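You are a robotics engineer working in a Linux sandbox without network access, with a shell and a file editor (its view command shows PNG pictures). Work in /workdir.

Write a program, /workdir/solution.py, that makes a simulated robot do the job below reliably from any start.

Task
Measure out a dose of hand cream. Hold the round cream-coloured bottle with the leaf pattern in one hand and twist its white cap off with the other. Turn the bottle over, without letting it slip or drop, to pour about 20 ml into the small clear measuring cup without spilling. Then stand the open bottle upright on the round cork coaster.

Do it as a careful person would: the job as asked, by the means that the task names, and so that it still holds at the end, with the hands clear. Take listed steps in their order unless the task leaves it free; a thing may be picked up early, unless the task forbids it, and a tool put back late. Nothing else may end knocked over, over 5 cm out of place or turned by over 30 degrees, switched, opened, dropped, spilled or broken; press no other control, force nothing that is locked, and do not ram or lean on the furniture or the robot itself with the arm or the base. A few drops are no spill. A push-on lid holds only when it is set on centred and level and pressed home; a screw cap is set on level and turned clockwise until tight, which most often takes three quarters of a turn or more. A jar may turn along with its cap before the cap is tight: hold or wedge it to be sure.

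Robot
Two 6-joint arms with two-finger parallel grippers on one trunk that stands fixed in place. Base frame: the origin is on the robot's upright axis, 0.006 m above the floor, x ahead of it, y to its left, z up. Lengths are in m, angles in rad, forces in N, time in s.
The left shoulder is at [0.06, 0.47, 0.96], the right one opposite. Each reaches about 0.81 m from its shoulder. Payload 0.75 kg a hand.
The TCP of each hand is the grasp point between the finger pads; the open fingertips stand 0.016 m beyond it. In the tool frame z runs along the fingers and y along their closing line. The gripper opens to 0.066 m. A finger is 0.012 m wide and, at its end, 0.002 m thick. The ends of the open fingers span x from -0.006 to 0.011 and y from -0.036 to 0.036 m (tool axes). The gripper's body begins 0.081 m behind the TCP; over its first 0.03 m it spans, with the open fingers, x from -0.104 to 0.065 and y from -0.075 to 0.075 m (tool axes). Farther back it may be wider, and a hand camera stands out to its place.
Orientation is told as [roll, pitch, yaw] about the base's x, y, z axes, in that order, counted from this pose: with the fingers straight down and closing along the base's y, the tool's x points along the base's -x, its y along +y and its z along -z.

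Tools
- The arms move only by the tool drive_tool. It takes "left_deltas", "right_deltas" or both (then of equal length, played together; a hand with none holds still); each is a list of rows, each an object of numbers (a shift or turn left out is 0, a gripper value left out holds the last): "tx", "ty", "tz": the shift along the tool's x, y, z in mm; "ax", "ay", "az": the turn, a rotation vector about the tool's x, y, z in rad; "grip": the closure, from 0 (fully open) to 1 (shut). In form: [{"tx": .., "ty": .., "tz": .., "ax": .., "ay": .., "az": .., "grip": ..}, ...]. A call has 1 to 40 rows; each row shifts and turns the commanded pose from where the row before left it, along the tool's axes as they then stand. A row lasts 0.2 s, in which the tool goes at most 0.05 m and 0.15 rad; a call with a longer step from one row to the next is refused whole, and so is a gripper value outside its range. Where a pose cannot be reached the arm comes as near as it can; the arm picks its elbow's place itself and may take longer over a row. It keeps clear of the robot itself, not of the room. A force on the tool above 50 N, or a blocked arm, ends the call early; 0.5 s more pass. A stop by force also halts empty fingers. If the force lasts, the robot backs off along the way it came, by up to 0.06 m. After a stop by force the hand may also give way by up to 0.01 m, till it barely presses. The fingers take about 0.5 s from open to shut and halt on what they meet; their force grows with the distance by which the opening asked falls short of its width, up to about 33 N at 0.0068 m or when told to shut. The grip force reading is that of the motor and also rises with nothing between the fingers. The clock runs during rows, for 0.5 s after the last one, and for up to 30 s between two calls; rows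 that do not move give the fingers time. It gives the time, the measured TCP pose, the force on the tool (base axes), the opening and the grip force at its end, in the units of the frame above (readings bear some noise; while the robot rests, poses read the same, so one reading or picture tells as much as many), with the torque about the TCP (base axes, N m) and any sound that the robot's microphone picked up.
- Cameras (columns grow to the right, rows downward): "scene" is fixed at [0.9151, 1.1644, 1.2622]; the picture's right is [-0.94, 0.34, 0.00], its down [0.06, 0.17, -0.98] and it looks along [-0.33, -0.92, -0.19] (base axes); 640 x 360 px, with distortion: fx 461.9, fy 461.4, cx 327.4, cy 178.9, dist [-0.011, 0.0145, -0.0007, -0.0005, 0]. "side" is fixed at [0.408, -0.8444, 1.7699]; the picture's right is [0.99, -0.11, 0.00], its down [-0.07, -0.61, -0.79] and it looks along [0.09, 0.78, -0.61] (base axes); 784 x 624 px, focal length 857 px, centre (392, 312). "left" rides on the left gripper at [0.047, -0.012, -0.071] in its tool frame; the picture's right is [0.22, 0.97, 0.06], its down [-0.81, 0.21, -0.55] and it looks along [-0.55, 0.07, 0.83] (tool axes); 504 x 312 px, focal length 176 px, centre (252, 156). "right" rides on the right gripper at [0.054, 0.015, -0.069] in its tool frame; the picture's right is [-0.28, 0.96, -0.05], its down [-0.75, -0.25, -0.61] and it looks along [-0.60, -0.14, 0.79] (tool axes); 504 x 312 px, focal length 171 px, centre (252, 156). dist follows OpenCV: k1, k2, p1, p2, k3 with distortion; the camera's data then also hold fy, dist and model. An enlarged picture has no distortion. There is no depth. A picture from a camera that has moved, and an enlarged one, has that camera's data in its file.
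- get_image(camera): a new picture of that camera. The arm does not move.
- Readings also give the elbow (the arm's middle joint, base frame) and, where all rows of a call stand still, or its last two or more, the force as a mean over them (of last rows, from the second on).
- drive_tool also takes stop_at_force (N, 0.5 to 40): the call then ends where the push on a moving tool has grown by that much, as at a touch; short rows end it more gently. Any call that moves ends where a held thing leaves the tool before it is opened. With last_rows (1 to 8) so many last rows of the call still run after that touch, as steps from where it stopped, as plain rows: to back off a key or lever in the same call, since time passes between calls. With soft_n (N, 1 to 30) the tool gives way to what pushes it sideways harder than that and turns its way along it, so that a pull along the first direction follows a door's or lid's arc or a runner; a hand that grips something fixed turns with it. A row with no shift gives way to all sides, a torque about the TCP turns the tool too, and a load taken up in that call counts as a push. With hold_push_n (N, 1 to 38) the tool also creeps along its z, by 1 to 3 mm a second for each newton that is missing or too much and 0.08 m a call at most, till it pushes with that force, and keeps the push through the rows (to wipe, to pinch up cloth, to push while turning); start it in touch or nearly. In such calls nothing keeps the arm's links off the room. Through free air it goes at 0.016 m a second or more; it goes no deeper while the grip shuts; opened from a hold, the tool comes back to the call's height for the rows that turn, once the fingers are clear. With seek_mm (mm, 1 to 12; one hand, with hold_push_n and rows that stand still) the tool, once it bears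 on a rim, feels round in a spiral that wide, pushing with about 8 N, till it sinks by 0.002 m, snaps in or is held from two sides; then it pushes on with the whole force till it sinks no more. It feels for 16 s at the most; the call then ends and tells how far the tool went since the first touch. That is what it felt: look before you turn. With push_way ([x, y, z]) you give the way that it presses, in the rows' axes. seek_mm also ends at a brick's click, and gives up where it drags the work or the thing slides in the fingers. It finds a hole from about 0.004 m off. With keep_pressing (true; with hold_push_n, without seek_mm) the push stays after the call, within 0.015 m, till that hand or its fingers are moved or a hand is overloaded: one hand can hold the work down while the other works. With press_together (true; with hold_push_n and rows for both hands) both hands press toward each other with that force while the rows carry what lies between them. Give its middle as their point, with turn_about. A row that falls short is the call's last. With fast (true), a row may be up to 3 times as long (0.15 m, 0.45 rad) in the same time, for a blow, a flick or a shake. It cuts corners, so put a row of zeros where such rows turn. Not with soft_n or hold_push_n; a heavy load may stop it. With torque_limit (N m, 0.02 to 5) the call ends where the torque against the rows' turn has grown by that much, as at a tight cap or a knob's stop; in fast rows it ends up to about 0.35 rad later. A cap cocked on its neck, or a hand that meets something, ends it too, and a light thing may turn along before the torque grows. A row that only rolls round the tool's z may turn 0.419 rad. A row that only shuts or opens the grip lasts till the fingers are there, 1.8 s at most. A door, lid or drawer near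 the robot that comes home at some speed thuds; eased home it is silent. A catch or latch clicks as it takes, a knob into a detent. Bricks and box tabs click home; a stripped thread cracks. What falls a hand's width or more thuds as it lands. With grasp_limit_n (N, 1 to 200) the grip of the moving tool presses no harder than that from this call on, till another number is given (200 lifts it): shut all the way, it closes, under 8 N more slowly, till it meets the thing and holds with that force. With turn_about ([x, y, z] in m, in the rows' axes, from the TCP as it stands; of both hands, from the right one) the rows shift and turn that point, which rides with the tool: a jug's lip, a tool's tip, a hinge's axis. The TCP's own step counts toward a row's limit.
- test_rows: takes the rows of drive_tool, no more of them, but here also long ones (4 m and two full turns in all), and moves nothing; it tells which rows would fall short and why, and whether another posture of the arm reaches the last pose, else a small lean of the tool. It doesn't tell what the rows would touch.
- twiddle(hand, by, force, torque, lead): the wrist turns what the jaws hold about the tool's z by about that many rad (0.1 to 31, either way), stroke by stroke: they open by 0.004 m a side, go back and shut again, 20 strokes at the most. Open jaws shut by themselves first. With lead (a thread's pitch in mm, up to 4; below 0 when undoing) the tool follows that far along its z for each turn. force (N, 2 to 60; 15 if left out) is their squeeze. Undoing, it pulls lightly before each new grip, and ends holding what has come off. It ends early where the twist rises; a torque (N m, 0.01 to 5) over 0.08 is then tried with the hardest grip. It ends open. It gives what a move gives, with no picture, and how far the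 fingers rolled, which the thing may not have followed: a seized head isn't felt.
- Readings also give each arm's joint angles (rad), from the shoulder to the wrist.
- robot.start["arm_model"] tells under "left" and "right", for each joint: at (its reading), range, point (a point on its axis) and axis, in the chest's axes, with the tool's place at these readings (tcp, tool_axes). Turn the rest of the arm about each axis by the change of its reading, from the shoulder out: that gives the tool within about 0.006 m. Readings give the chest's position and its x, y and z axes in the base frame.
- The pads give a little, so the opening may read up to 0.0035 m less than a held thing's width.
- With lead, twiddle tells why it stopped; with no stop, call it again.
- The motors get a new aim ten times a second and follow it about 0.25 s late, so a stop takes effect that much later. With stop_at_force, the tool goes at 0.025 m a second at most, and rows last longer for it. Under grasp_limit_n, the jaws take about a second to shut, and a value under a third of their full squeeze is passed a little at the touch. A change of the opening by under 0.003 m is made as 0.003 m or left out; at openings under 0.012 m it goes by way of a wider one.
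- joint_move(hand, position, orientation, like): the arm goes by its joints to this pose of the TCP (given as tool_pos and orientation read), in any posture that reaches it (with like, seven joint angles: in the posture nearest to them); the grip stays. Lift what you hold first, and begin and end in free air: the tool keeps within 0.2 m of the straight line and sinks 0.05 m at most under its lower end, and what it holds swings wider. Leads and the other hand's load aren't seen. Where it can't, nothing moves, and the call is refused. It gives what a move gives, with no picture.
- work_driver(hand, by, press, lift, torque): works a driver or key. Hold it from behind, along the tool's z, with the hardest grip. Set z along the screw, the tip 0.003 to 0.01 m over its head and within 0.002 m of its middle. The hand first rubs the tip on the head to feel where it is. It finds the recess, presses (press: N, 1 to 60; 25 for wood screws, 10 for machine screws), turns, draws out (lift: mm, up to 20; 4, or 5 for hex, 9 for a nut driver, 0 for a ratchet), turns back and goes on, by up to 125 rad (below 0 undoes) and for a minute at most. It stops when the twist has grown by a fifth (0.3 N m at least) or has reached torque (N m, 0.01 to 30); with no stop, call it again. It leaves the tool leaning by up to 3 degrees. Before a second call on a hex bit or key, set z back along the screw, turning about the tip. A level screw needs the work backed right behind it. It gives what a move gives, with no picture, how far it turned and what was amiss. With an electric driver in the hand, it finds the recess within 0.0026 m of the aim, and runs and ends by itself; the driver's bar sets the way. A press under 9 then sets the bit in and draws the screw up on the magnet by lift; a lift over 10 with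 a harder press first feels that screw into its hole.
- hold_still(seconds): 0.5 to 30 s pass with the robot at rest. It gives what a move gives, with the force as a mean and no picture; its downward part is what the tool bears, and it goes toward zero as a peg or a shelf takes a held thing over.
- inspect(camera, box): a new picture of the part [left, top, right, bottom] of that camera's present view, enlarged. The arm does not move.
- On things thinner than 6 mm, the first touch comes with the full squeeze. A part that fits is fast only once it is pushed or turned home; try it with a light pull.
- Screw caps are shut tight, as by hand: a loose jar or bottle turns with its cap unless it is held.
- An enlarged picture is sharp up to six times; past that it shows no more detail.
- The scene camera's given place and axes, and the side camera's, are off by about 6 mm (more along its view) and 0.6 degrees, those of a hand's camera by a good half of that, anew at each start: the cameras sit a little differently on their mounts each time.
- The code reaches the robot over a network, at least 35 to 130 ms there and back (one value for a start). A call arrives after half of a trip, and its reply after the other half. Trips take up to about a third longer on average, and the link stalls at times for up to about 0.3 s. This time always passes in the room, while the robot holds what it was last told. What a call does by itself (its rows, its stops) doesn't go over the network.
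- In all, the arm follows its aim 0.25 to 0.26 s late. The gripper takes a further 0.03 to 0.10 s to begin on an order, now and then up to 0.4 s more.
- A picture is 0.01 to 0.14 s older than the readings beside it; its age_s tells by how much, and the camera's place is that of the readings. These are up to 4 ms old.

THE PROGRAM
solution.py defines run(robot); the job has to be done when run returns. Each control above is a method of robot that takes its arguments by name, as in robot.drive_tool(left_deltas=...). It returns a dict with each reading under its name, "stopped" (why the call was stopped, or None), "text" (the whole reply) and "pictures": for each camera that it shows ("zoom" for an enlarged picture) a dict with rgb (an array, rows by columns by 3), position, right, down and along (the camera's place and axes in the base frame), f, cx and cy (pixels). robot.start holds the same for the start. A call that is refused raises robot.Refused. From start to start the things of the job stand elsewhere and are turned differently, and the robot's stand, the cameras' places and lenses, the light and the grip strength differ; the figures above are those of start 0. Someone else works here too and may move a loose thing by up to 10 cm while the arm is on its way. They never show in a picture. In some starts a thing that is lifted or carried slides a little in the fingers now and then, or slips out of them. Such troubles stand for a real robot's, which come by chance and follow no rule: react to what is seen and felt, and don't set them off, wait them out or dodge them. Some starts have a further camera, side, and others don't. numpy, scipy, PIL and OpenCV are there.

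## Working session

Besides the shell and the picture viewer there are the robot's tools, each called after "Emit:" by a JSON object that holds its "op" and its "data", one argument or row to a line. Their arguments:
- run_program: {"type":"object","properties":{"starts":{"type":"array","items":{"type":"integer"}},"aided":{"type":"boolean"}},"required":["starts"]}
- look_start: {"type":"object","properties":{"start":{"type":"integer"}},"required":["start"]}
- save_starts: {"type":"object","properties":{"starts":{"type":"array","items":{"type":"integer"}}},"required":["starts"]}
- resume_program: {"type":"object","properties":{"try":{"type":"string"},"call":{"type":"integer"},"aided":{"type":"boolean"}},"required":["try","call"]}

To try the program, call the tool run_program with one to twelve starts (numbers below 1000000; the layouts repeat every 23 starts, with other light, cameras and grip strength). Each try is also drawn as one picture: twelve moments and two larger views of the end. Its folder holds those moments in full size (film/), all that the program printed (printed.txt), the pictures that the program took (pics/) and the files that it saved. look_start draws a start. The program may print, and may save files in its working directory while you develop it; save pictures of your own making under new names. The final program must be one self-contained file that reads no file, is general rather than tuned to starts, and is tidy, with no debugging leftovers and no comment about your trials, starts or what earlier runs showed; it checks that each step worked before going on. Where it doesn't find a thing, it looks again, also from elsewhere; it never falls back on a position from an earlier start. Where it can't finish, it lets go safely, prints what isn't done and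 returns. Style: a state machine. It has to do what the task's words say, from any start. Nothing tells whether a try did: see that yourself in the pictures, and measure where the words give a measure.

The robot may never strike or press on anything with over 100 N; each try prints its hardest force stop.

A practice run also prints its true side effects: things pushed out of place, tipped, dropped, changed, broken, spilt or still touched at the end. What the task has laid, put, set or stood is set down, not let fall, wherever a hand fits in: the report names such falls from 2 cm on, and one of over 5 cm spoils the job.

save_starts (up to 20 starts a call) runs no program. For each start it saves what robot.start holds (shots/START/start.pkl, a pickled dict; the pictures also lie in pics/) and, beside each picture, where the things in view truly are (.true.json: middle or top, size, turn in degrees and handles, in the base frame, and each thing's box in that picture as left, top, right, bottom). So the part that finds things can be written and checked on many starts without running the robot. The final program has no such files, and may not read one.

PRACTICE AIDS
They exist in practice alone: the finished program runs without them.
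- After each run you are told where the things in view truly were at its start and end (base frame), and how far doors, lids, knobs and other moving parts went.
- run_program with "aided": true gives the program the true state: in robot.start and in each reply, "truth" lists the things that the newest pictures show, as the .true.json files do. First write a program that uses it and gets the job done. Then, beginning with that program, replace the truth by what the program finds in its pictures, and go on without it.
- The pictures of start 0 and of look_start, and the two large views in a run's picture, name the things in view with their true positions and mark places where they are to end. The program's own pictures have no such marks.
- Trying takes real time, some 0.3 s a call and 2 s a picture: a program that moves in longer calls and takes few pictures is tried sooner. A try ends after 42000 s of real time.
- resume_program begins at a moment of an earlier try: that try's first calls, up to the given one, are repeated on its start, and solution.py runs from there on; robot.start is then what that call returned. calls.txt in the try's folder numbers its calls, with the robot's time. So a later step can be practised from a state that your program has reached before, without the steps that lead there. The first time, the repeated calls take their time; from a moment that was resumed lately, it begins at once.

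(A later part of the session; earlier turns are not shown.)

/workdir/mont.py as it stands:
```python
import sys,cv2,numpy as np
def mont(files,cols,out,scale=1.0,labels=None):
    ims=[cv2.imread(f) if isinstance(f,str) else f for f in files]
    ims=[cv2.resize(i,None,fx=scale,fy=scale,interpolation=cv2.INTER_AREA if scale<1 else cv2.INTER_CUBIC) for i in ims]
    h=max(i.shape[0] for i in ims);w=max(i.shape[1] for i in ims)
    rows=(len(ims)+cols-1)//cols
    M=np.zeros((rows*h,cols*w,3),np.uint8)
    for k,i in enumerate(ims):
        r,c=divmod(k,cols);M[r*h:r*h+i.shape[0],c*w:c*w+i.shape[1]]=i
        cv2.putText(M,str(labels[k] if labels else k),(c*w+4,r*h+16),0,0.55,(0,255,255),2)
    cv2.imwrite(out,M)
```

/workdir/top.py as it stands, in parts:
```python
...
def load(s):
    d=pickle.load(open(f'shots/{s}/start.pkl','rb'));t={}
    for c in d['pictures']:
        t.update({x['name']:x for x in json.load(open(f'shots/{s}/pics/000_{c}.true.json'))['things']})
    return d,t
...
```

```bash
cd /workdir; cat src/h_*.py src/i_*.py src/j_*.py
```

```text
# ---------------------------------------------------------------------------- handling the bottle

FLAT = 8 * DEG  # the pitch of a grasp that leaves the cap free for the other hand
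GRASP_PITCHES = (FLAT, 18 * DEG, 28 * DEG, 38 * DEG)
CENTRE = np.array([0.52, 0.0, 0.0])  # both arms reach here with ease

# Balls (x, y, z, radius in mm) that fill one side of a gripper and its wrist, in the tool's frame.
HALF_GRIPPER = np.array([(3, 34, 10, 7), (3, 37, -10, 11), (0, 42, -35, 15), (0, 50, -65, 22),
                         (0, 50, -100, 27), (38, 18, -95, 25), (-85, 15, -112, 35), (0, 0, -115, 42),
                         (0, 0, -160, 42), (0, 0, -205, 45), (0, 0, -270, 40)]) / 1000
GRIPPER = np.vstack([HALF_GRIPPER, HALF_GRIPPER * [1, -1, 1, 1]])


def planned_hold(pitch):
    """The bottle's foot and axis in the frame of a tool that has grasped it at a pitch."""
    axis = -np.array([np.cos(pitch), 0, np.sin(pitch)])
    return np.array([0.003, 0, 0.003]) - 0.085 * axis, axis


class Hand:
    """One arm's ways of getting about, and of picking the bottle up and setting it down."""

    def __init__(self, name, rig, things):
        self.name, self.rig, self.things = name, rig, things
        self.world, self.arm = rig.world, rig.arms[name]
        self.pitch = None  # of the present grasp on the bottle

    def hold(self):
        return self.world.in_hand(self.things.places["bottle"])

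    def balls(self, stance, hold=None):
        """Balls that fill the gripper at a stance, and the bottle if a hold is given."""
        balls = GRIPPER
        if hold:
            centres = hold[0] + np.outer([0.018, 0.05, 0.09, 0.125, 0.155], hold[1])
            balls = np.vstack([balls, np.column_stack([centres, [0.034, 0.034, 0.034, 0.024, 0.018]])])
        tcp, axes = self.rig.tool_at(self.name, stance)
        return np.column_stack([tcp + balls[:, :3] @ axes.T, balls[:, 3]])

    def reaches(self, stance):
        """Whether a stance is in reach with room for corrections."""
        return all(self.arm.reaches(stance + np.r_[more * self.arm.heading(stance) + 0.03 * UP, 0, 0])
                   for more in (-0.01, 0.008))

    def upright(self, hold, foot):
        """The stance at which a held bottle is upright with its foot at a point."""
        return self.rig.stance_for(self.name, (hold[0], foot, hold[1], UP), np.arcsin(-hold[1][2]), 0)

    def backed(self, stance, distance):
        """A stance drawn back along the fingers, as far as the arm can fold."""
        distance = min(distance, max(self.arm.distance(stance) - 0.3, 0) / max(np.cos(stance[3]), 0.01))
        return stance - np.r_[distance * self.rig.tool_at(self.name, stance)[1][:, 2], 0, 0]

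    def serves(self, pitch, foot, room=0.01):
        """Whether a grasp at a pitch can take a bottle from a point, or stand it there."""
        if not 0.35 < self.arm.distance(foot) < 0.82:
            return False
        stance = self.upright(planned_hold(pitch), foot)
        way = np.linspace(stance, self.backed(stance, 0.06), 4)
        return self.reaches(stance) and min(self.things.gap(self.balls(s)) for s in way) > room

    def travel(self, stance):
        """Goes to a stance, by way of a greater height if a thing is near the straight way."""
        start, hold = self.arm.stance(), self.hold() if self.arm.loaded else None

        def gap(s):
            return self.things.gap(self.balls(s, hold), ("bottle", "cup", "cap"))

        room = min(0.025, gap(start), gap(stance)) - 0.002
        for level in self.world.table + np.array([0, 0.14, 0.17, 0.2, 0.25, 0.3]):
            way = [np.r_[s[:2], max(s[2], level), s[3:]] for s in (start, stance)]
            if min(map(gap, np.linspace(*way, 16))) > room:
                break
        for point in way:
            if min(norm(point - start), norm(point - stance)) > 0.004:
                self.rig.go(self.name, point)
        self.rig.go(self.name, stance)

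    def lookout(self, point, out=0.3, up=0.3, pitch=60, roll=0):
        """A stance high over the sideboard, facing a point."""
        return np.r_[self.arm.shoulder + self.arm.heading(point) * out + UP * up, pitch * DEG, roll * DEG]

    def watch(self, point):
        """Goes out of the other hand's way, with the camera on a point."""
        stance = self.lookout(point)
        if norm(stance - self.arm.stance()) > 0.06:
            self.travel(stance)
        if not self.arm.sure:
            self.rig.jump(self.name, stance)

    def withdraw(self):
        """Opens the fingers and draws them back from whatever is between them."""
        self.arm.loaded = False
        self.rig.grip(self.name, 0)
        self.rig.go(self.name, self.backed(self.arm.stance(), 0.06), speed=0.05)

    def pick_up(self, pitch):
        rig, things, name = self.rig, self.things, self.name
        foot, axis = planned_hold(pitch)

        def goal(back):
            return foot + [0, 0, back] + 0.085 * axis, things.foot("bottle") + 0.085 * UP, axis, UP

        def look():
            if not things.confirm("bottle", name):
                raise Moved("bottle")

        self.travel(self.backed(rig.stance_for(name, goal(0), pitch, 0), 0.12) + [0, 0, 0.04, 18 * DEG, 0])
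        look()
        for back in (0.055, 0.032, 0.016, 0):
            rig.go(name, rig.stance_for(name, goal(back), pitch, 0), speed=0.06)
            if back > 0.03:
                look()
            rig.settle(name, goal(back), 0.003 if 0 < back < 0.04 else 0.005, tries=2)
        tcp, axes, _ = self.world.tool(name)
        gripped, axis = (goal(0)[1] - tcp) @ axes * [1, 0, 1], UP @ axes
        if not 0.048 < rig.grip(name, 1) < 0.063:
            raise Moved("bottle")
        things.places["bottle"] = self.world.held(name, gripped - 0.085 * axis, axis, 0.003, 0.04)
        self.arm.loaded, self.pitch = True, pitch
        rig.go(name, self.arm.stance() + [0, 0, 0.035, 0, 0], speed=0.05)

    def hover(self, spot):
        self.travel(self.upright(self.hold(), spot + 0.035 * UP))

    def set_down(self, spot):
        """Lowers the bottle from over a spot till it stands, and lets go."""
        rig, things, name = self.rig, self.things, self.name
        foot, axis = self.hold()
        rig.settle(name, (foot, spot + 0.022 * UP, axis, UP), 0.006)
        rig.settle(name, (foot, spot + 0.008 * UP, axis, UP), 0.005, tries=2)
        heights = [things.foot("bottle")[2]]
        while len(heights) < 3 or heights[-3] - heights[-1] > 0.004:
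            if heights[-1] < spot[2] - 0.025:
                raise Trouble("nothing bears the bottle")
            rig.move(name, self.arm.aim - [0, 0, 0.006, 0, 0], speed=0.02)
            heights.append(things.foot("bottle")[2])
        things.places["bottle"] = self.world.standing(things.foot("bottle"), 0.004, spot[2] - self.world.table)
        self.withdraw()
        self.watch(spot)


# ---------------------------------------------------------------------------- the cap

class Uncapper:
    """Twists the cap off with one hand while the other holds the bottle, and puts it down."""
    CAP_MIDDLE = 0.162
    LEAN, STROKE = 28 * DEG, 165 * DEG
    AJAR = 0.25

    def __init__(self, holder, turner):
        self.holder, self.turner = holder, turner
        self.rig, self.world, self.things = holder.rig, holder.world, holder.things

    def present(self):
        """Holds the bottle between the arms, leaning towards the turning hand."""
        holder, side = self.holder, SIDE[self.turner.name]
        foot, axis = hold = holder.hold()
        for x, y, height in ((0.44, 0.04, 0.19), (0.42, 0.06, 0.19), (0.415, 0.065, 0.235)):
            target = np.array([x, side * y, self.world.table + height])
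            leaning = UP * np.cos(self.LEAN) - self.turner.arm.heading(target) * np.sin(self.LEAN)
            goal = foot + axis * self.CAP_MIDDLE, target, axis, leaning
            stance = self.rig.stance_for(holder.name, goal, FLAT, 0)
            if self.things.gap(holder.balls(stance, hold)) > 0.02:
                break
        holder.travel(stance)
        self.rig.settle(holder.name, goal, 0.01, tries=2)
        self.things.confirm("bottle", self.turner.name, looks=2)

    def goal(self, back):
        foot, axis, _ = self.world.pose(self.things.places["bottle"])
        return np.array([0, 0, back]), foot + axis * self.CAP_MIDDLE, UP, -axis

    def stance(self, back, roll):
        return self.rig.stance_for(self.turner.name, self.goal(back), np.pi / 2 - self.LEAN, roll)

    def lift(self):
        """How far the turning hand is above the cap's seat."""
        point, seat, _, down = self.goal(0)
        return (seat - self.rig.point(self.turner.name, point)) @ down

    def seize(self):
        """Shuts the fingers on the cap. Returns their opening."""
        rig, name = self.rig, self.turner.name
        rig.grip(name, 0)
        seen = 0
        for back, roll in ((0.085, 0), (0.075, self.STROKE / 2), (0.06, self.STROKE)):
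            rig.go(name, self.stance(back, roll))
            seen += self.things.observe(name, "bottle")
        if not seen:
            self.things.loosen("bottle")
            raise Trouble("the bottle does not sit in the hand as it did")
        rig.grip(name, self.AJAR)
        for back in (0.035, 0.02, 0.008):
            rig.go(name, self.stance(back, self.STROKE), speed=0.04)
            rig.settle(name, self.goal(back), 0.003)
        return rig.grip(name, 1)

    def twist_off(self):
        """Returns whether the cap is in the fingers, rather than gone from the neck already."""
        rig, name, arm = self.rig, self.turner.name, self.turner.arm
        for _ in range(4):
            width = self.seize()
            if 0.0245 < width < 0.035:
                seated = self.lift()
                rig.move(name, self.turner.backed(arm.aim, 0.006) - [0, 0, 0, 0, 2 * self.STROKE])
                for _ in range(3):
                    rig.move(name, arm.aim_for(self.turner.backed(arm.stance(), 0.015)), speed=0.04)
                    if self.lift() - seated > 0.022 and arm.width > 0.02:
                        return True
            rig.grip(name, self.AJAR)
            rig.go(name, self.stance(0.085, arm.stance()[4]), speed=0.05)
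            if 0.018 < width <= 0.0245:
                return False
        raise Trouble("the cap does not come off")

    def parking(self, board):
        """A bare spot for the cap, and the steepest pitch at which the turning hand reaches it."""
        turner, holder, things = self.turner, self.holder, self.things
        in_the_way = holder.balls(holder.arm.stance(), holder.hold() if holder.arm.loaded else None)
        for spot in board.spots(0.04, np.array([0.45, 0.16 * SIDE[turner.name], 0])):
            stances = [np.r_[spot + 0.02 * UP, pitch * DEG, 0] for pitch in range(85, 55, -5)]
            stance = next((s for s in stances if turner.reaches(s + [0, 0, 0.04, 0, 0])), None)
            if stance is None or min(norm(spot - things.foot(kind)) for kind in ("cup", "coaster")) < 0.1:
                continue
            balls = turner.balls(stance)
            swept = np.vstack([turner.balls(s) for s in np.linspace(turner.arm.stance(), stance, 6)])
            apart = norm(swept[:, None, :3] - in_the_way[:, :3]) - swept[:, 3:] - in_the_way[:, 3]
            if apart.min() > 0.04 and board.clears(balls) and things.gap(balls, ("bottle", "cup")) > 0.03:
                return spot, stance[3]
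        raise Trouble("there is no bare spot for the cap")

    def put_down(self, board):
        rig, turner = self.rig, self.turner
        spot, pitch = self.parking(board)

        def goal(height):
            return np.array([0, 0, 0.017]), spot + UP * (height + 0.015 * np.cos(pitch)), None, None

        turner.travel(rig.stance_for(turner.name, goal(0.05), pitch, 0))
        rig.settle(turner.name, goal(0.014), 0.006, tries=2)
        rig.settle(turner.name, goal(0), 0.004, tries=2)
        rig.grip(turner.name, self.AJAR)
        rig.go(turner.name, turner.backed(turner.arm.stance(), 0.05), speed=0.06)
        self.things.places["cap"] = self.world.standing(spot, 0.01)
        rig.grip(turner.name, 0)


# ---------------------------------------------------------------------------- pouring

DOSE_ML = 20.0


class Pourer:
    """Rolls the bottle over about its mouth, watching the level with the same hand's camera."""
    SAFE_TILT, FIRST_TILT, LAST_TILT = 58 * DEG, 94 * DEG, 150 * DEG

    def __init__(self, hand):
        self.hand, self.name = hand, hand.name
        self.rig, self.world, self.things = hand.rig, hand.world, hand.things
        for self.pitch in np.array([20, 15, 10]) * DEG:
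            stances = self.peeking(), self.stance(self.SAFE_TILT), self.stance(120 * DEG)
            self.in_reach = all(map(hand.reaches, stances))
            if self.in_reach:
                break

    def hold(self):
        return self.hand.hold() if self.hand.arm.loaded and self.hand.pitch == FLAT else planned_hold(FLAT)

    def goal(self, tilt):
        """The mouth over the cup, high enough for the bottle's foot and for a view of the level."""
        foot, axis = self.hold()
        height = max(0.108, OPENED.height * np.cos(tilt) + 0.06)
        return foot + axis * OPENED.height, self.things.foot("cup") + UP * height, None, None

    def stance(self, tilt):
        goal, axis = self.goal(tilt), self.hold()[1]

        def axes(pitch, roll):
            return self.rig.tool_at(self.name, np.r_[goal[1], pitch, roll])[1]

        pitch = 2 * self.pitch + np.arcsin(axes(self.pitch, 0)[2, 2])
        rolls = -SIDE[self.name] * np.arange(30, 171, 20) * DEG
        roll = np.interp(tilt, [angle(axes(pitch, roll) @ axis, UP) for roll in rolls], rolls)
        return self.rig.stance_for(self.name, goal, pitch, roll)

    def peeking(self):
        """The stance at which the camera looks down into the cup, past the half-tilted bottle."""
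        eye, axes = self.world.mounts[self.name]
        sight = eye + 0.19 * axes @ unit(np.array([0.9 * SIDE[self.name], -0.3, 1]))
        goal = sight, self.things.foot("cup") + UP * CUP.height / 2, None, None
        return self.rig.stance_for(self.name, goal, self.pitch + 10 * DEG, -SIDE[self.name] * 50 * DEG)

    def gauge(self):
        """The cup as the camera now shows it, the amount in it, and how much of its wall cream covers."""
        cup = self.things.foot("cup")
        view = self.rig.zoom(self.name, np.array([cup, cup + UP * 0.07]), 0.022)
        if view is None:
            raise Moved("cup")
        shape = self.things.visible("cup")
        match = view.fit(shape, *view.search(shape, cup, UP, 0.008), 0.01)
        if not match.holds(0.4):
            return None, None, 0.0
        gauge = Gauge(view, match.foot, self.world.pose(self.things.places["bottle"])[:2])
        return (match, *gauge.read(view))

    def measure(self):
        self.hand.travel(self.peeking())
        if not self.things.confirm("cup", self.name):
            raise Moved("cup")
        return self.gauge()[1]

    def pour(self):
        rig, name = self.rig, self.name
        self.hand.travel(self.stance(self.SAFE_TILT))
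        self.things.confirm("bottle", OTHER[name], looks=3)
        if not self.things.confirm("cup", name):
            raise Moved("cup")
        rig.settle(name, self.goal(self.SAFE_TILT), 0.006, tries=2)
        try:
            self.let_flow()
        finally:
            rig.move(name, self.hand.arm.aim_for(self.stance(self.SAFE_TILT)), 0.3, 1.6, fast=True)

    def let_flow(self):
        """Tilts on till cream runs, and returns when what is still to come will make up the dose."""
        rig, name = self.rig, self.name
        tilt, readings, unseen, running = self.FIRST_TILT, [], 0, False
        rig.go(name, self.stance(tilt), spin=0.7)
        while tilt < self.LAST_TILT:
            match, amount, covered = self.gauge()
            unseen = 0 if match else unseen + 1
            if unseen > 2:
                raise Moved("cup")
            if unseen:
                continue
            if not running:
                running, changed = covered > 0.045, rig.time
            rate = 0.0
            if amount is not None:
                readings = [r for r in readings if r[0] > rig.time - 1.6] + [(rig.time, amount)]
                rate = np.polyfit(*np.transpose(readings), 1)[0] if rig.time - readings[0][0] > 0.5 else 5.0
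                if amount + 1.5 + 0.7 * np.clip(rate, 0, 10) >= DOSE_ML:
                    return
            if not running or (rate < 2 and rig.time - changed > 1.3):
                tilt += 3 * DEG
                rig.go(name, self.stance(tilt), spin=0.4)
                changed = rig.time
            else:
                time.sleep(0.12)
        raise Trouble("too little cream comes out")
```

```bash
cd /workdir; cat src/k_*.py; cat dbg.py dev_full.py
```

```text
# ---------------------------------------------------------------------------- the state machine

class Job:
    """Each state does a step, checks it and returns the next state."""
    KINDS = ("bottle", "cup", "coaster")
    MOST_SETBACKS = 6

    def __init__(self, robot):
        self.rig = Rig(robot)
        self.things = Things(self.rig)
        self.hands = {name: Hand(name, self.rig, self.things) for name in HANDS}
        self.board = None
        self.uncapper = None  # set while the cap is in a hand
        self.opened = self.poured = self.stood = False
        self.pours = 0

    def run(self, state=None):
        state, setbacks = state or self.start, 0
        while state:
            try:
                state = state()
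            except (Trouble, self.rig.robot.Refused) as trouble:
                print(f"{state.__name__}: {trouble!r}")
                setbacks += 1
                if state == self.give_up:
                    return
                state = self.recover if setbacks <= self.MOST_SETBACKS else self.give_up

    @property
    def holder(self):
        return next((hand for hand in self.hands.values() if hand.arm.loaded), None)

    def free_hands(self):
        busy = self.holder, self.uncapper and self.uncapper.turner
        return [hand for hand in self.hands.values() if hand not in busy]

    def search(self):
        """Finds the things whose places are not known, looking from one vantage after another."""
        for aside, out, roll in ((0, 0.3, 0), (0.3, 0.3, 0), (-0.3, 0.3, 0), (0.15, 0.42, 100), (-0.15, 0.42, 100)):
            missing = [kind for kind in self.KINDS if kind not in self.things.places]
            if not missing:
                return
            for hand in self.free_hands():
                pitch = 30 if roll else 60
                hand.travel(hand.lookout(CENTRE + [0.1, aside, 0], out, 0.3, pitch, SIDE[hand.name] * roll))
            cameras = self.rig.fixed_cameras + [hand.name for hand in self.free_hands()]
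            views = [self.rig.view(camera) for camera in cameras]
            if all([self.things.find(kind, views) for kind in missing]):
                return
        raise Trouble("not found: " + ", ".join(set(self.KINDS) - set(self.things.places)))

    def useful_grasps(self):
        """The hands and pitches of grasp with which the next step can be done, the best first."""
        cup, coaster = self.things.foot("cup"), self.things.foot("coaster")
        if self.poured:
            hands = sorted(self.hands.values(), key=lambda hand: hand.arm.distance(coaster))
            return [(hand, pitch) for pitch in GRASP_PITCHES for hand in hands if hand.serves(pitch, coaster)]
        bottle = np.r_[self.things.foot("bottle")[:2], cup[2]]
        hands = sorted(self.hands.values(), key=lambda hand: (
            hand.arm.distance(cup) - hand.serves(FLAT, bottle) - hand.serves(FLAT, coaster)))
        return [(hand, FLAT) for hand in hands if Pourer(hand).in_reach]

    # The states

    def start(self):
        for hand in self.hands.values():
            self.rig.jump(hand.name, hand.lookout(CENTRE + [0.1, 0, 0]))
            if hand.arm.width < 0.06:
                self.rig.grip(hand.name, 0)
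            self.rig.calibrate_fingers(hand.name)
        return self.survey

    def survey(self):
        """Finds the things, and calibrates the arms by looking at them from several stances."""
        rig, things = self.rig, self.things
        self.search()
        views = []

        def look(camera):
            views.append(rig.view(camera))
            return sum(things.observe(camera, kind) for kind in self.KINDS)

        for camera in rig.fixed_cameras:
            look(camera)
        middle = np.mean([things.foot(kind) for kind in self.KINDS], 0)
        for name, hand in self.hands.items():
            seen = look(name)
            for stance in (hand.lookout(middle, 0.42, 0.24, 30, SIDE[name] * 100),
                           hand.lookout(CENTRE, 0.58, 0.25, 30, SIDE[name] * 165),
                           hand.lookout(things.foot("bottle"), 0.32, 0.23, 50)):
                hand.travel(stance)
                seen += look(name)
            if seen < 3:
                raise Trouble(f"the {name} hand's camera does not find the things")
        for view in views:
            view.eye, view.axes, _ = rig.world.camera(view.camera, view.moment)
        self.board = Board(views, rig.world.table, things.foot("bottle"))
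        return self.decide

    def decide(self):
        if not self.board:
            return self.survey
        if self.uncapper:
            return self.park_cap
        if not self.holder:
            return self.pick_up
        if (self.holder, self.holder.pitch) not in self.useful_grasps():
            return self.hand_over
        return self.stand if self.poured else self.pour if self.opened else self.uncap

    def pick_up(self):
        foot = self.things.foot("bottle")
        others = [(hand, pitch) for pitch in GRASP_PITCHES for hand in self.hands.values()]
        for hand, pitch in self.useful_grasps() + others:
            if hand.serves(pitch, foot):
                self.hands[OTHER[hand.name]].watch(foot)
                hand.pick_up(pitch)
                return self.decide
        raise Trouble("no hand can get at the bottle")

    def hand_over(self):
        """Stands the bottle where it can be taken in the way that the next step needs."""
        holder, things, grasps = self.holder, self.things, self.useful_grasps()

        def suits(hand, pitch, spot):
            return (0.42 < hand.arm.distance(spot) < 0.74 and hand.serves(pitch, spot, 0.025)
                    and self.board.clears(hand.balls(hand.upright(planned_hold(pitch), spot))))

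        for spot in self.board.spots(0.045, CENTRE):
            if (min(norm(spot - things.foot(kind)) for kind in things.places if kind != "bottle") > 0.1
                    and suits(holder, holder.pitch, spot) and any(suits(*grasp, spot) for grasp in grasps)):
                holder.hover(spot)
                things.confirm("bottle", OTHER[holder.name], looks=2)
                holder.set_down(np.r_[spot[:2], self.rig.world.table])
                return self.decide
        raise Trouble("there is no way to get the bottle to where it is needed")

    def uncap(self):
        uncapper = Uncapper(self.holder, self.hands[OTHER[self.holder.name]])
        uncapper.turner.watch(CENTRE)
        uncapper.present()
        if uncapper.twist_off():
            self.uncapper = uncapper
        self.opened, self.things.shapes["bottle"] = True, OPENED
        self.rig.go(uncapper.turner.name, uncapper.turner.backed(uncapper.turner.arm.stance(), 0.08))
        return self.decide

    def park_cap(self):
        self.uncapper.turner.watch(CENTRE)
        if self.holder:
            self.holder.travel(Pourer(self.holder).peeking())
        if self.uncapper.turner.arm.width > 0.01:
            self.uncapper.put_down(self.board)
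        self.uncapper = None
        return self.decide

    def pour(self):
        pourer = Pourer(self.holder)
        self.hands[OTHER[pourer.name]].watch(self.things.foot("cup"))
        amount = pourer.measure()
        while (amount or 0) < DOSE_ML - 3:
            if self.pours == 4:
                raise Trouble("the dose falls short")
            self.pours += 1
            pourer.pour()
            amount = pourer.measure()
        print(f"The cup holds {amount:.1f} ml.")
        self.poured = True
        return self.decide

    def stand(self):
        holder, things = self.holder, self.things
        watcher = OTHER[holder.name]
        self.hands[watcher].watch(things.foot("coaster"))
        if not things.confirm("coaster", watcher):
            raise Moved("coaster")
        holder.hover(things.foot("coaster"))
        things.confirm("bottle", watcher, looks=2)
        if not things.confirm("coaster", watcher, looks=2):
            raise Moved("coaster")
        holder.set_down(things.foot("coaster") + UP * COASTER.height)
        return self.check

    def check(self):
        for kind in ("bottle", "coaster"):
            if not self.things.confirm(kind, "left", looks=2):
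                raise Moved(kind)
        self.stood = norm((self.things.foot("bottle") - self.things.foot("coaster"))[:2]) < 0.015
        return None if self.stood else self.decide

    def recover(self):
        """Gets empty hands clear, and finds anew whatever is not where it was."""
        if self.holder and self.holder.arm.width < 0.04:
            self.holder.arm.loaded = False
            del self.things.places["bottle"]
        for hand in self.free_hands():
            if hand.arm.distance(hand.arm.stance()) > 0.33 or hand.arm.width < 0.06:
                hand.withdraw()
            hand.watch(CENTRE)
        for kind in self.KINDS:
            place = self.things.places.get(kind)
            if place and not place.hand and not self.things.confirm(kind, "left"):
                del self.things.places[kind]
        self.search()
        return self.check if self.poured and not self.holder else self.decide

    def give_up(self):
        steps = {"taking the cap off": self.opened, "pouring the dose": self.poured,
                 "standing the bottle on the coaster": self.stood}
        print("Not done: " + ", ".join(step for step, done in steps.items() if not done) + ".")
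        return None


def run(robot):
    Job(robot).run()
"""development-only hooks: logging, overlays, checkpoints"""
import pickle,os,time,numpy as np,cv2
np.set_printoptions(precision=4,suppress=True,linewidth=220)
S=dict(n=0,truth={},last=None)
NM={'bottle':'hand cream bottle','cup':'measuring cup','coaster':'cork coaster'}
def install(g,verbose=True):
    Rig,View,World=g['Rig'],g['View'],g['World']
    os.makedirs('dbg',exist_ok=True)
    call=Rig.call
    def call2(self,control,**k):
        t0=time.time();r=call(self,control,**k);S['n']+=1;S['last']=r
        with open('wall.txt','a') as f: print(S['n'],control,self.time,'%.1f'%(time.time()-t0),file=f)
        if r.get('truth'): S['truth']={t['name']:t for t in r['truth']}
        if control in('drive_tool','joint_move','twiddle','hold_still'):
            with open('joints.txt','a') as f:
                for h,a in self.arms.items():
                    if h+'_deltas' in k: print(S['n'],int(h=='right'),int(a.loaded),*a.joints_at(a.aim).round(4),*a.joints.round(4),*a.force,file=f)
        if r['stopped']: print(f"[{S['n']}] STOPPED",control,r['stopped'])
        for l in r['text'].split('\n'):
            if any(w in l for w in('short','sound','heard','microphone')): print(f"[{S['n']}] TEXT",l)
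        return r
    Rig.call=call2
    spot=Rig.spot
    def spot2(self,camera,shape,place,*a,**k):
        d=self.world.doubt(camera,place);f=self.world.pose(place)[0]
        m=spot(self,camera,shape,place,*a,**k)
        if m.view is None: print('   spot',camera,shape.kind,'out of view');return m
        s=self.world.surprise(m,place) if m.evidence is not None else -1
        print(f"   [{S['n']}] spot {camera} {shape.kind} share {m.share:.2f} seen {m.seen:.2f} surprise {s:.1f} doubt {d[0]*1e3:.1f} moved",((m.foot-f)*1e3).round(1))
        overlay(m,f'{m.seen:.2f} s{s:.1f}');return m
    Rig.spot=spot2
def overlay(m,txt=''):
    im=m.view.rgb[...,::-1].copy()
    for u in m.view.contour(m.shape,m.foot,m.axis)[1]:
        if np.abs(u).max()<5000: cv2.circle(im,tuple(np.round(u*8).astype(int)),7,(0,255,0),-1,cv2.LINE_AA,3)
    cv2.putText(im,txt,(4,im.shape[0]-6),0,.6,(0,255,255),2)
    cv2.imwrite(f"dbg/{S['n']:03d}_{m.view.camera}_{m.shape.kind}.jpg",im)
def show(rig,h,tag=''):
    a=rig.arms[h];e=a.stance()-a.aim
    print(f"[{S['n']}] {tag} t={rig.time} {h} aim",a.aim[:3],np.degrees(a.aim[3:]).round(1),'lag',(e[:3]*1e3).round(1),np.degrees(e[3:]).round(1),'F',a.force,'T',S['last'].get(h+'_wrist_torque'),'w',a.width,S['last'].get(h+'_gripper_force'),'q',a.joints[3:].round(2))
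def truth(rig,h=None):
    for n in('hand cream bottle','lid'):
        t=S['truth'].get(n)
        if t:
            e=''
            if h: p,R,_=rig.world.tool(h);e=(R.T@(np.array(t['centre'])-p)*1e3).round(1)
            if not h or np.abs(e).max()<100:print('      ',n[-6:],*[f'{k}={v}' for k,v in t.items() if k not in('size','box','name')],'in tool',e)
def checkpoint(obj,rig,name):
    r=rig.robot;rig.robot=None;pickle.dump((obj,S['n']),open(name+'.pkl','wb'));rig.robot=r;print('CHECKPOINT',name,'call',S['n'])
def restore(path):
    obj,S['n']=pickle.load(open(path,'rb'));return obj

def thing_errors(job):
    out=[]
    for k,p in job.things.places.items():
        t=S['truth'].get(NM.get(k,'lid'))
        if t:
            f,a,_=job.rig.world.pose(p);c=f+a*{'bottle':.0838,'cup':.0273,'coaster':.0024,'cap':.008}[k]
            out.append(f"{k} {c.round(3)} true-est {((np.array(t['centre'])-c)*1e3).round(0)} tilt {t.get('tilt',0)}/{np.degrees(np.arccos(min(1,a[2]))):.0f}")
    return ' | '.join(out)
def install_job(g):
    install(g);Job,Rig,Things,Pourer=g['Job'],g['Rig'],g['Things'],g['Pourer'];T0=time.time()
    def wrap(name):
        fn=getattr(Job,name)
        def w(self):
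            print(f"=== {name} call {S['n']} t={self.rig.time} wall {time.time()-T0:.0f}",thing_errors(self),flush=True);S['job']=self
            if name!='start':r=self.rig.robot;self.rig.robot=None;pickle.dump((self,S['n']),open(f"ck{S['n']}_{name}.pkl",'wb'));self.rig.robot=r
            return fn(self)
        w.__name__=name;setattr(Job,name,w)
    for n in 'start survey pick_up hand_over uncap park_cap pour stand check recover give_up'.split():wrap(n)
    settle=Rig.settle
    def settle2(self,hand,*a,**k):
        n=S['n'];m=settle(self,hand,*a,**k);print(f"   [{S['n']}] settle {hand} {S['n']-n} moves miss",(m*1e3).round(1));return m
    Rig.settle=settle2
    grip=Rig.grip
    def grip2(self,hand,c,**k):
        truth(self,hand);w=grip(self,hand,c,**k);print(f"   [{S['n']}] grip {hand} {c} -> {w}");truth(self,hand);return w
    Rig.grip=grip2
    gauge=Pourer.gauge
    def gauge2(self,*a,**k):
        r=gauge(self,*a,**k);f,ax,_=self.world.pose(self.things.places['bottle']);c=r[0].foot if r[0] else self.things.foot('cup')
        print(f"   [{S['n']}] gauge t={self.rig.time} tilt {np.degrees(np.arccos(ax[2])):.1f} mouth",((f+ax*.167-c)*1e3).round(0),'seen %.2f'%(r[0].seen if r[0] else 0),'ml',r[1] and round(float(r[1]),1),'covered %.2f'%r[2],f'wall {time.time()-T0:.0f}',flush=True)
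        if r[0]:S.setdefault('gauges',[]).append((S['n'],self.rig.time,r[0].view.rgb,r[0].view.eye,r[0].view.axes,r[0].view.f,r[0].view.centre,r[0].foot,f,ax,r[1]))
        return r
    Pourer.gauge=gauge2
def finish(job):
    print('=== end',S['n'],job.rig.time,thing_errors(job))
    pickle.dump(S.get('gauges',[]),open('gauges.pkl','wb'))
    if job.board is not None:
        b=job.board;im=np.zeros(b.margin.shape+(3,),'u1');im[...,1]=np.minimum(b.margin*3000+60*(b.margin>0),255)
        for c in b.tall:im[int(round((c[0]-.3)/.01)),int(round((c[1]+.7)/.01)),2]=255
        cv2.imwrite('board.png',cv2.resize(im[::-1,::-1],None,fx=4,fy=4,interpolation=0))
import sys; sys.path.insert(0,'/workdir')
import core,dbg
from core import *
dbg.install_job(vars(core))
def run(robot):
    job=Job(robot)
    try: job.run()
    finally: dbg.finish(job);print(' '*3000)
```

```bash
cd /workdir; cat sp.py; ls runs/017_start13/pics | head -400 | tr '\n' ' ' | cut -c1-300; echo; sed -n 100,116p runs/017_start13/calls.txt | cut -c1-200; ls runs/017_start13/pics/*.png | wc -l
```

```text
import sys,glob,os,cv2
from mont import mont
d=sorted(glob.glob('runs/*'),key=os.path.getmtime)[-1] if sys.argv[1]=='-' else sorted(glob.glob('runs/'+sys.argv[1]+'*'))[0]
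cols=int(sys.argv[2]);w=min(784,1700//cols)
fs=[]
for a in sys.argv[3:]:
    lo,hi=(a.split('-')*2)[:2]
    for n in range(int(lo),int(hi)+1): fs+=sorted(glob.glob(f'{d}/pics/{n:03d}_*.png'))
ims=[cv2.imread(f) for f in fs];ims=[cv2.resize(i,None,fx=(k:=min(w/i.shape[1],w*.66/i.shape[0])),fy=k,interpolation=cv2.INTER_CUBIC) for i in ims]
mont(ims,cols,'v/a.png',labels=[os.path.basename(f)[:-4] for f in fs]);print(d,len(fs))
000_left.json 000_left.png 000_right.json 000_right.png 000_scene.json 000_scene.png 000_side.json 000_side.png 002_zoom.json 002_zoom.png 003_zoom.json 003_zoom.png 005_zoom.json 005_zoom.png 006_zoom.json 006_zoom.png 010_scene.json 010_scene.png 011_side.json 011_side.png 012_left.json 012_left.p

100 118.7 s drive_tool
101 119.4 s drive_tool
102 119.5 s inspect
103 119.6 s inspect
104 121.1 s drive_tool
105 121.1 s inspect
106 121.3 s inspect
107 121.5 s inspect
108 121.5 s inspect
109 121.7 s inspect
110 121.8 s inspect
111 123.6 s drive_tool
112 123.7 s inspect
113 123.8 s inspect
114 123.9 s inspect
115 125.5 s drive_tool
116 125.5 s inspect
134
```

```bash
cd /workdir; ls runs/017_start13/pics/*.png | xargs -n1 basename | tr '\n' ' ' | cut -c700-2000; echo; ls runs/017_start6/pics/*.png | xargs -n1 basename | tr '\n' ' ' | cut -c800-1400
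```

```text
69_zoom.png 071_zoom.png 073_zoom.png 081_zoom.png 082_zoom.png 085_zoom.png 088_zoom.png 090_zoom.png 120_zoom.png 121_zoom.png 123_zoom.png 124_zoom.png 125_zoom.png 126_zoom.png 127_zoom.png 128_zoom.png 130_zoom.png 131_zoom.png 132_zoom.png 134_zoom.png 135_zoom.png 136_zoom.png 139_zoom.png 140_zoom.png 142_zoom.png 143_zoom.png 144_zoom.png 145_zoom.png 148_zoom.png 149_zoom.png 151_zoom.png 153_zoom.png 154_zoom.png 155_zoom.png 156_zoom.png 158_zoom.png 159_zoom.png 161_zoom.png 162_zoom.png 163_zoom.png 164_zoom.png 165_zoom.png 166_zoom.png 169_zoom.png 170_zoom.png 171_zoom.png 173_zoom.png 174_zoom.png 175_zoom.png 177_zoom.png 178_zoom.png 180_zoom.png 181_zoom.png 182_zoom.png 183_zoom.png 184_zoom.png 185_zoom.png 188_zoom.png 189_zoom.png 190_zoom.png 192_zoom.png 193_zoom.png 194_zoom.png 195_zoom.png 197_zoom.png 198_zoom.png 200_zoom.png 201_zoom.png 214_zoom.png 216_zoom.png 218_zoom.png 224_zoom.png 225_zoom.png 227_zoom.png 228_zoom.png 229_zoom.png 230_zoom.png 240_zoom.png 241_zoom.png 242_zoom.png 243_zoom.png 

ng 094_zoom.png 097_zoom.png 125_zoom.png 126_zoom.png 128_zoom.png 129_zoom.png 130_zoom.png 131_zoom.png 132_zoom.png 133_zoom.png 135_zoom.png 136_zoom.png 137_zoom.png 140_zoom.png 141_zoom.png 142_zoom.png 143_zoom.png 144_zoom.png 146_zoom.png 147_zoom.png 149_zoom.png 150_zoom.png 151_zoom.png 152_zoom.png 153_zoom.png 154_zoom.png 157_zoom.png 158_zoom.png 159_zoom.png 161_zoom.png 162_zoom.png 163_zoom.png 164_zoom.png 165_zoom.png 167_zoom.png 168_zoom.png 170_zoom.png 171_zoom.png 172_zoom.png 173_zoom.png 174_zoom.png 175_zoom.png 178_zoom.png 179_zoom.png 180_zoom.png 182_zoom.png 
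```

```bash
cd /workdir; python3 sp.py 017_start13 4 120-131 195 201
```

```text
runs/017_start13 12
```

View /workdir/v/a.png

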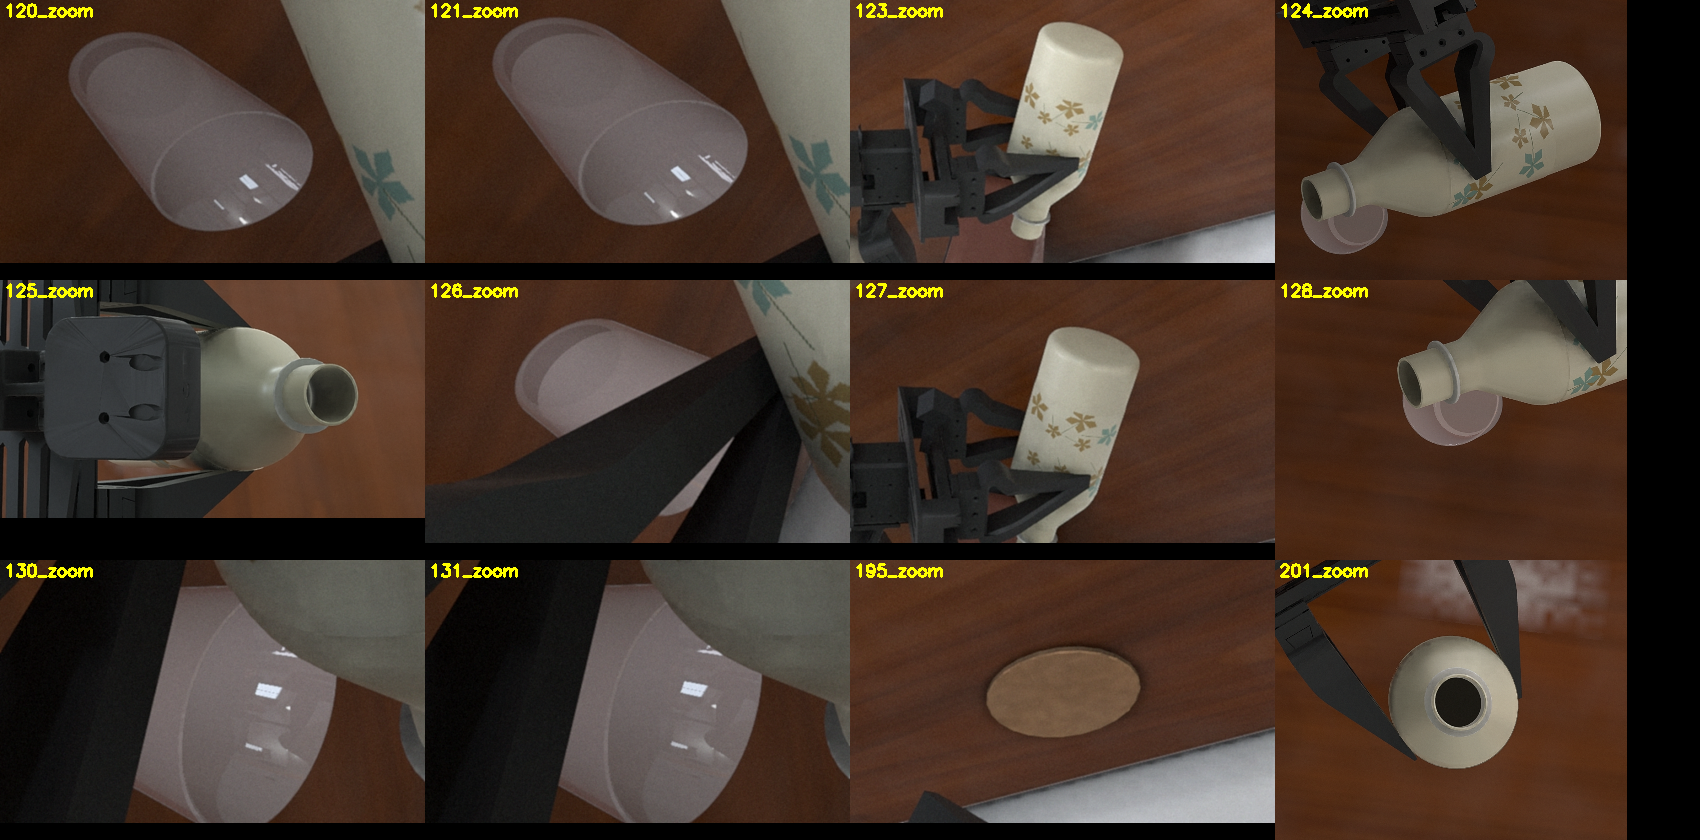

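```bash
cd /workdir; cat > t18.py <<'E'
import pickle,sys,glob,cv2,numpy as np
from mont import mont
ims=[];lab=[]
for d in sorted(glob.glob('runs/017*')):
    G=pickle.load(open(d+'/gauges.pkl','rb'))
    for g in (G[0],G[-1]):
        ims.append(cv2.resize(g[2][...,::-1],(420,260)));lab.append(f"{d[-3:]} {g[0]} {g[-1]}")
mont(ims,4,'v/a.png',labels=lab)
E
python3 t18.py; ls runs/01[0-5]*/ | head -60
```

```text
runs/010_start1/:
calls.txt
dbg
film
film.png
joints.txt
open.pkl
pics
printed.txt
solution.py

runs/011_start1/:
calls.txt
dbg
film
film.png
pics
printed.txt
solution.py

runs/012_start1/:
calls.txt
dbg
film
film.png
joints.txt
pics
pour.pkl
printed.txt
solution.py

runs/013_start1/:
calls.txt
dbg
film
film.png
joints.txt
pics
printed.txt
solution.py

runs/014_start1/:
calls.txt
dbg
film
film.png
joints.txt
pics
poured.pkl
printed.txt
solution.py

runs/015_start1/:
calls.txt
dbg
film
film.png
joints.txt
pics
poured.pkl
```

View /workdir/v/a.png

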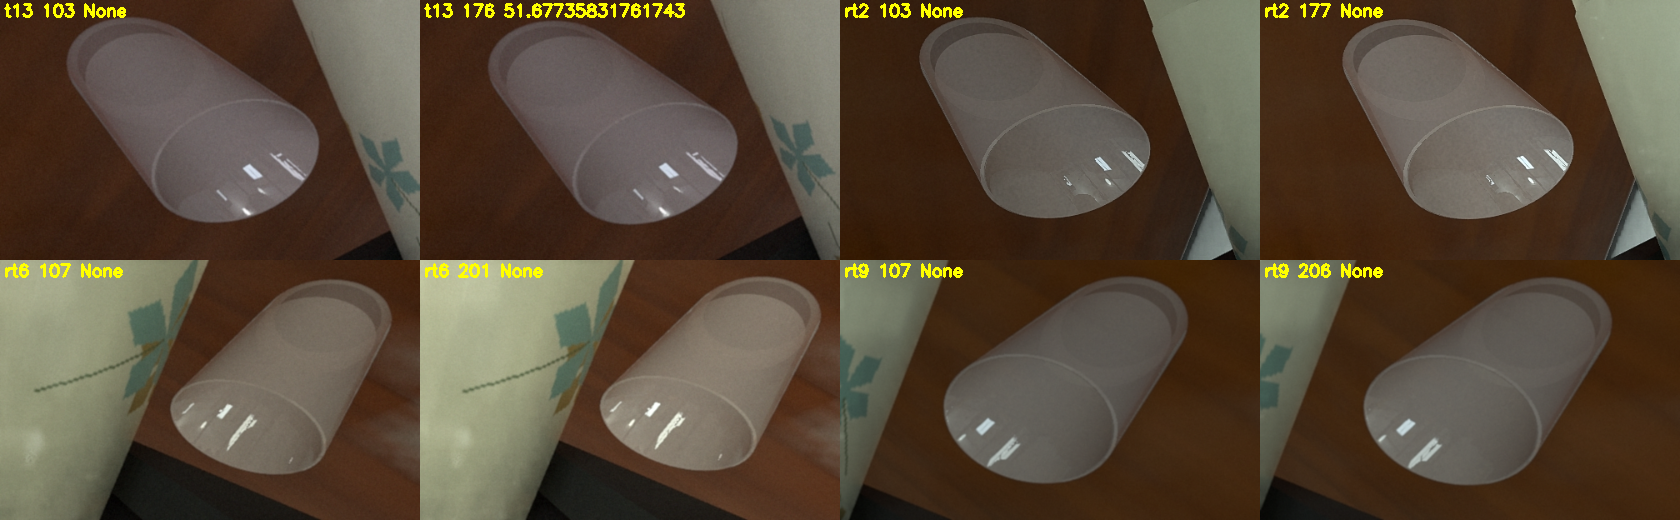

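```bash
cd /workdir; ls runs/014_start1/pics/*.png | xargs -n1 basename | tr '\n' ' '; echo; ls runs/015_start1/pics/*.png | xargs -n1 basename | tr '\n' ' '; echo; grep -v spot runs/015_start1/printed.txt | cut -c1-170 | head -70
```

```text
132_right.png 133_zoom.png 134_zoom.png 139_zoom.png 140_zoom.png 143_zoom.png 144_zoom.png 148_zoom.png 149_zoom.png 152_zoom.png 153_zoom.png 157_zoom.png 158_zoom.png 161_zoom.png 162_zoom.png 165_zoom.png 166_zoom.png 170_zoom.png 171_zoom.png 174_zoom.png 175_zoom.png 178_zoom.png 179_zoom.png 183_zoom.png 184_zoom.png 187_zoom.png 188_zoom.png 191_zoom.png 193_zoom.png 196_zoom.png 197_zoom.png 200_zoom.png 201_zoom.png 205_zoom.png 206_zoom.png 209_zoom.png 210_zoom.png 211_zoom.png 212_zoom.png 213_zoom.png 214_zoom.png 
133_right.png 134_zoom.png 138_zoom.png 140_zoom.png 143_zoom.png 145_zoom.png 147_zoom.png 149_zoom.png 151_zoom.png 156_zoom.png 158_zoom.png 160_zoom.png 162_zoom.png 164_zoom.png 166_zoom.png 169_zoom.png 173_zoom.png 175_zoom.png 178_zoom.png 180_zoom.png 182_zoom.png 184_zoom.png 185_zoom.png 187_right.png 188_left.png 189_zoom.png 190_zoom.png 191_zoom.png 194_zoom.png 195_zoom.png 
112 119.1 tilt 69
113 120.9 tilt 100
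117 123.1 change 0.00
119 124.2 change 0.00
121 125.3 change 0.00
123 126.5 change 0.00
125 127.6 change 0.00
127 128.7 change 0.00
128 130.7 tilt 70
129 132.7 tilt 105
133 134.9 change 0.00
135 136.0 change 0.00
137 137.1 change 0.00
139 138.2 change 0.00
141 139.4 change 0.00
143 140.5 change 0.00
144 142.6 tilt 70
145 144.8 tilt 112
149 147.0 change 0.16
151 148.1 change 0.22
153 149.2 change 0.30
155 150.3 change 0.36
156 152.5 tilt 70
159 154.9 tilt 44
CHECKPOINT poured call 167
```

```bash
cd /workdir; python3 sp.py 015_start1 4 140 158 169-195
```

```text
runs/015_start1 17
```

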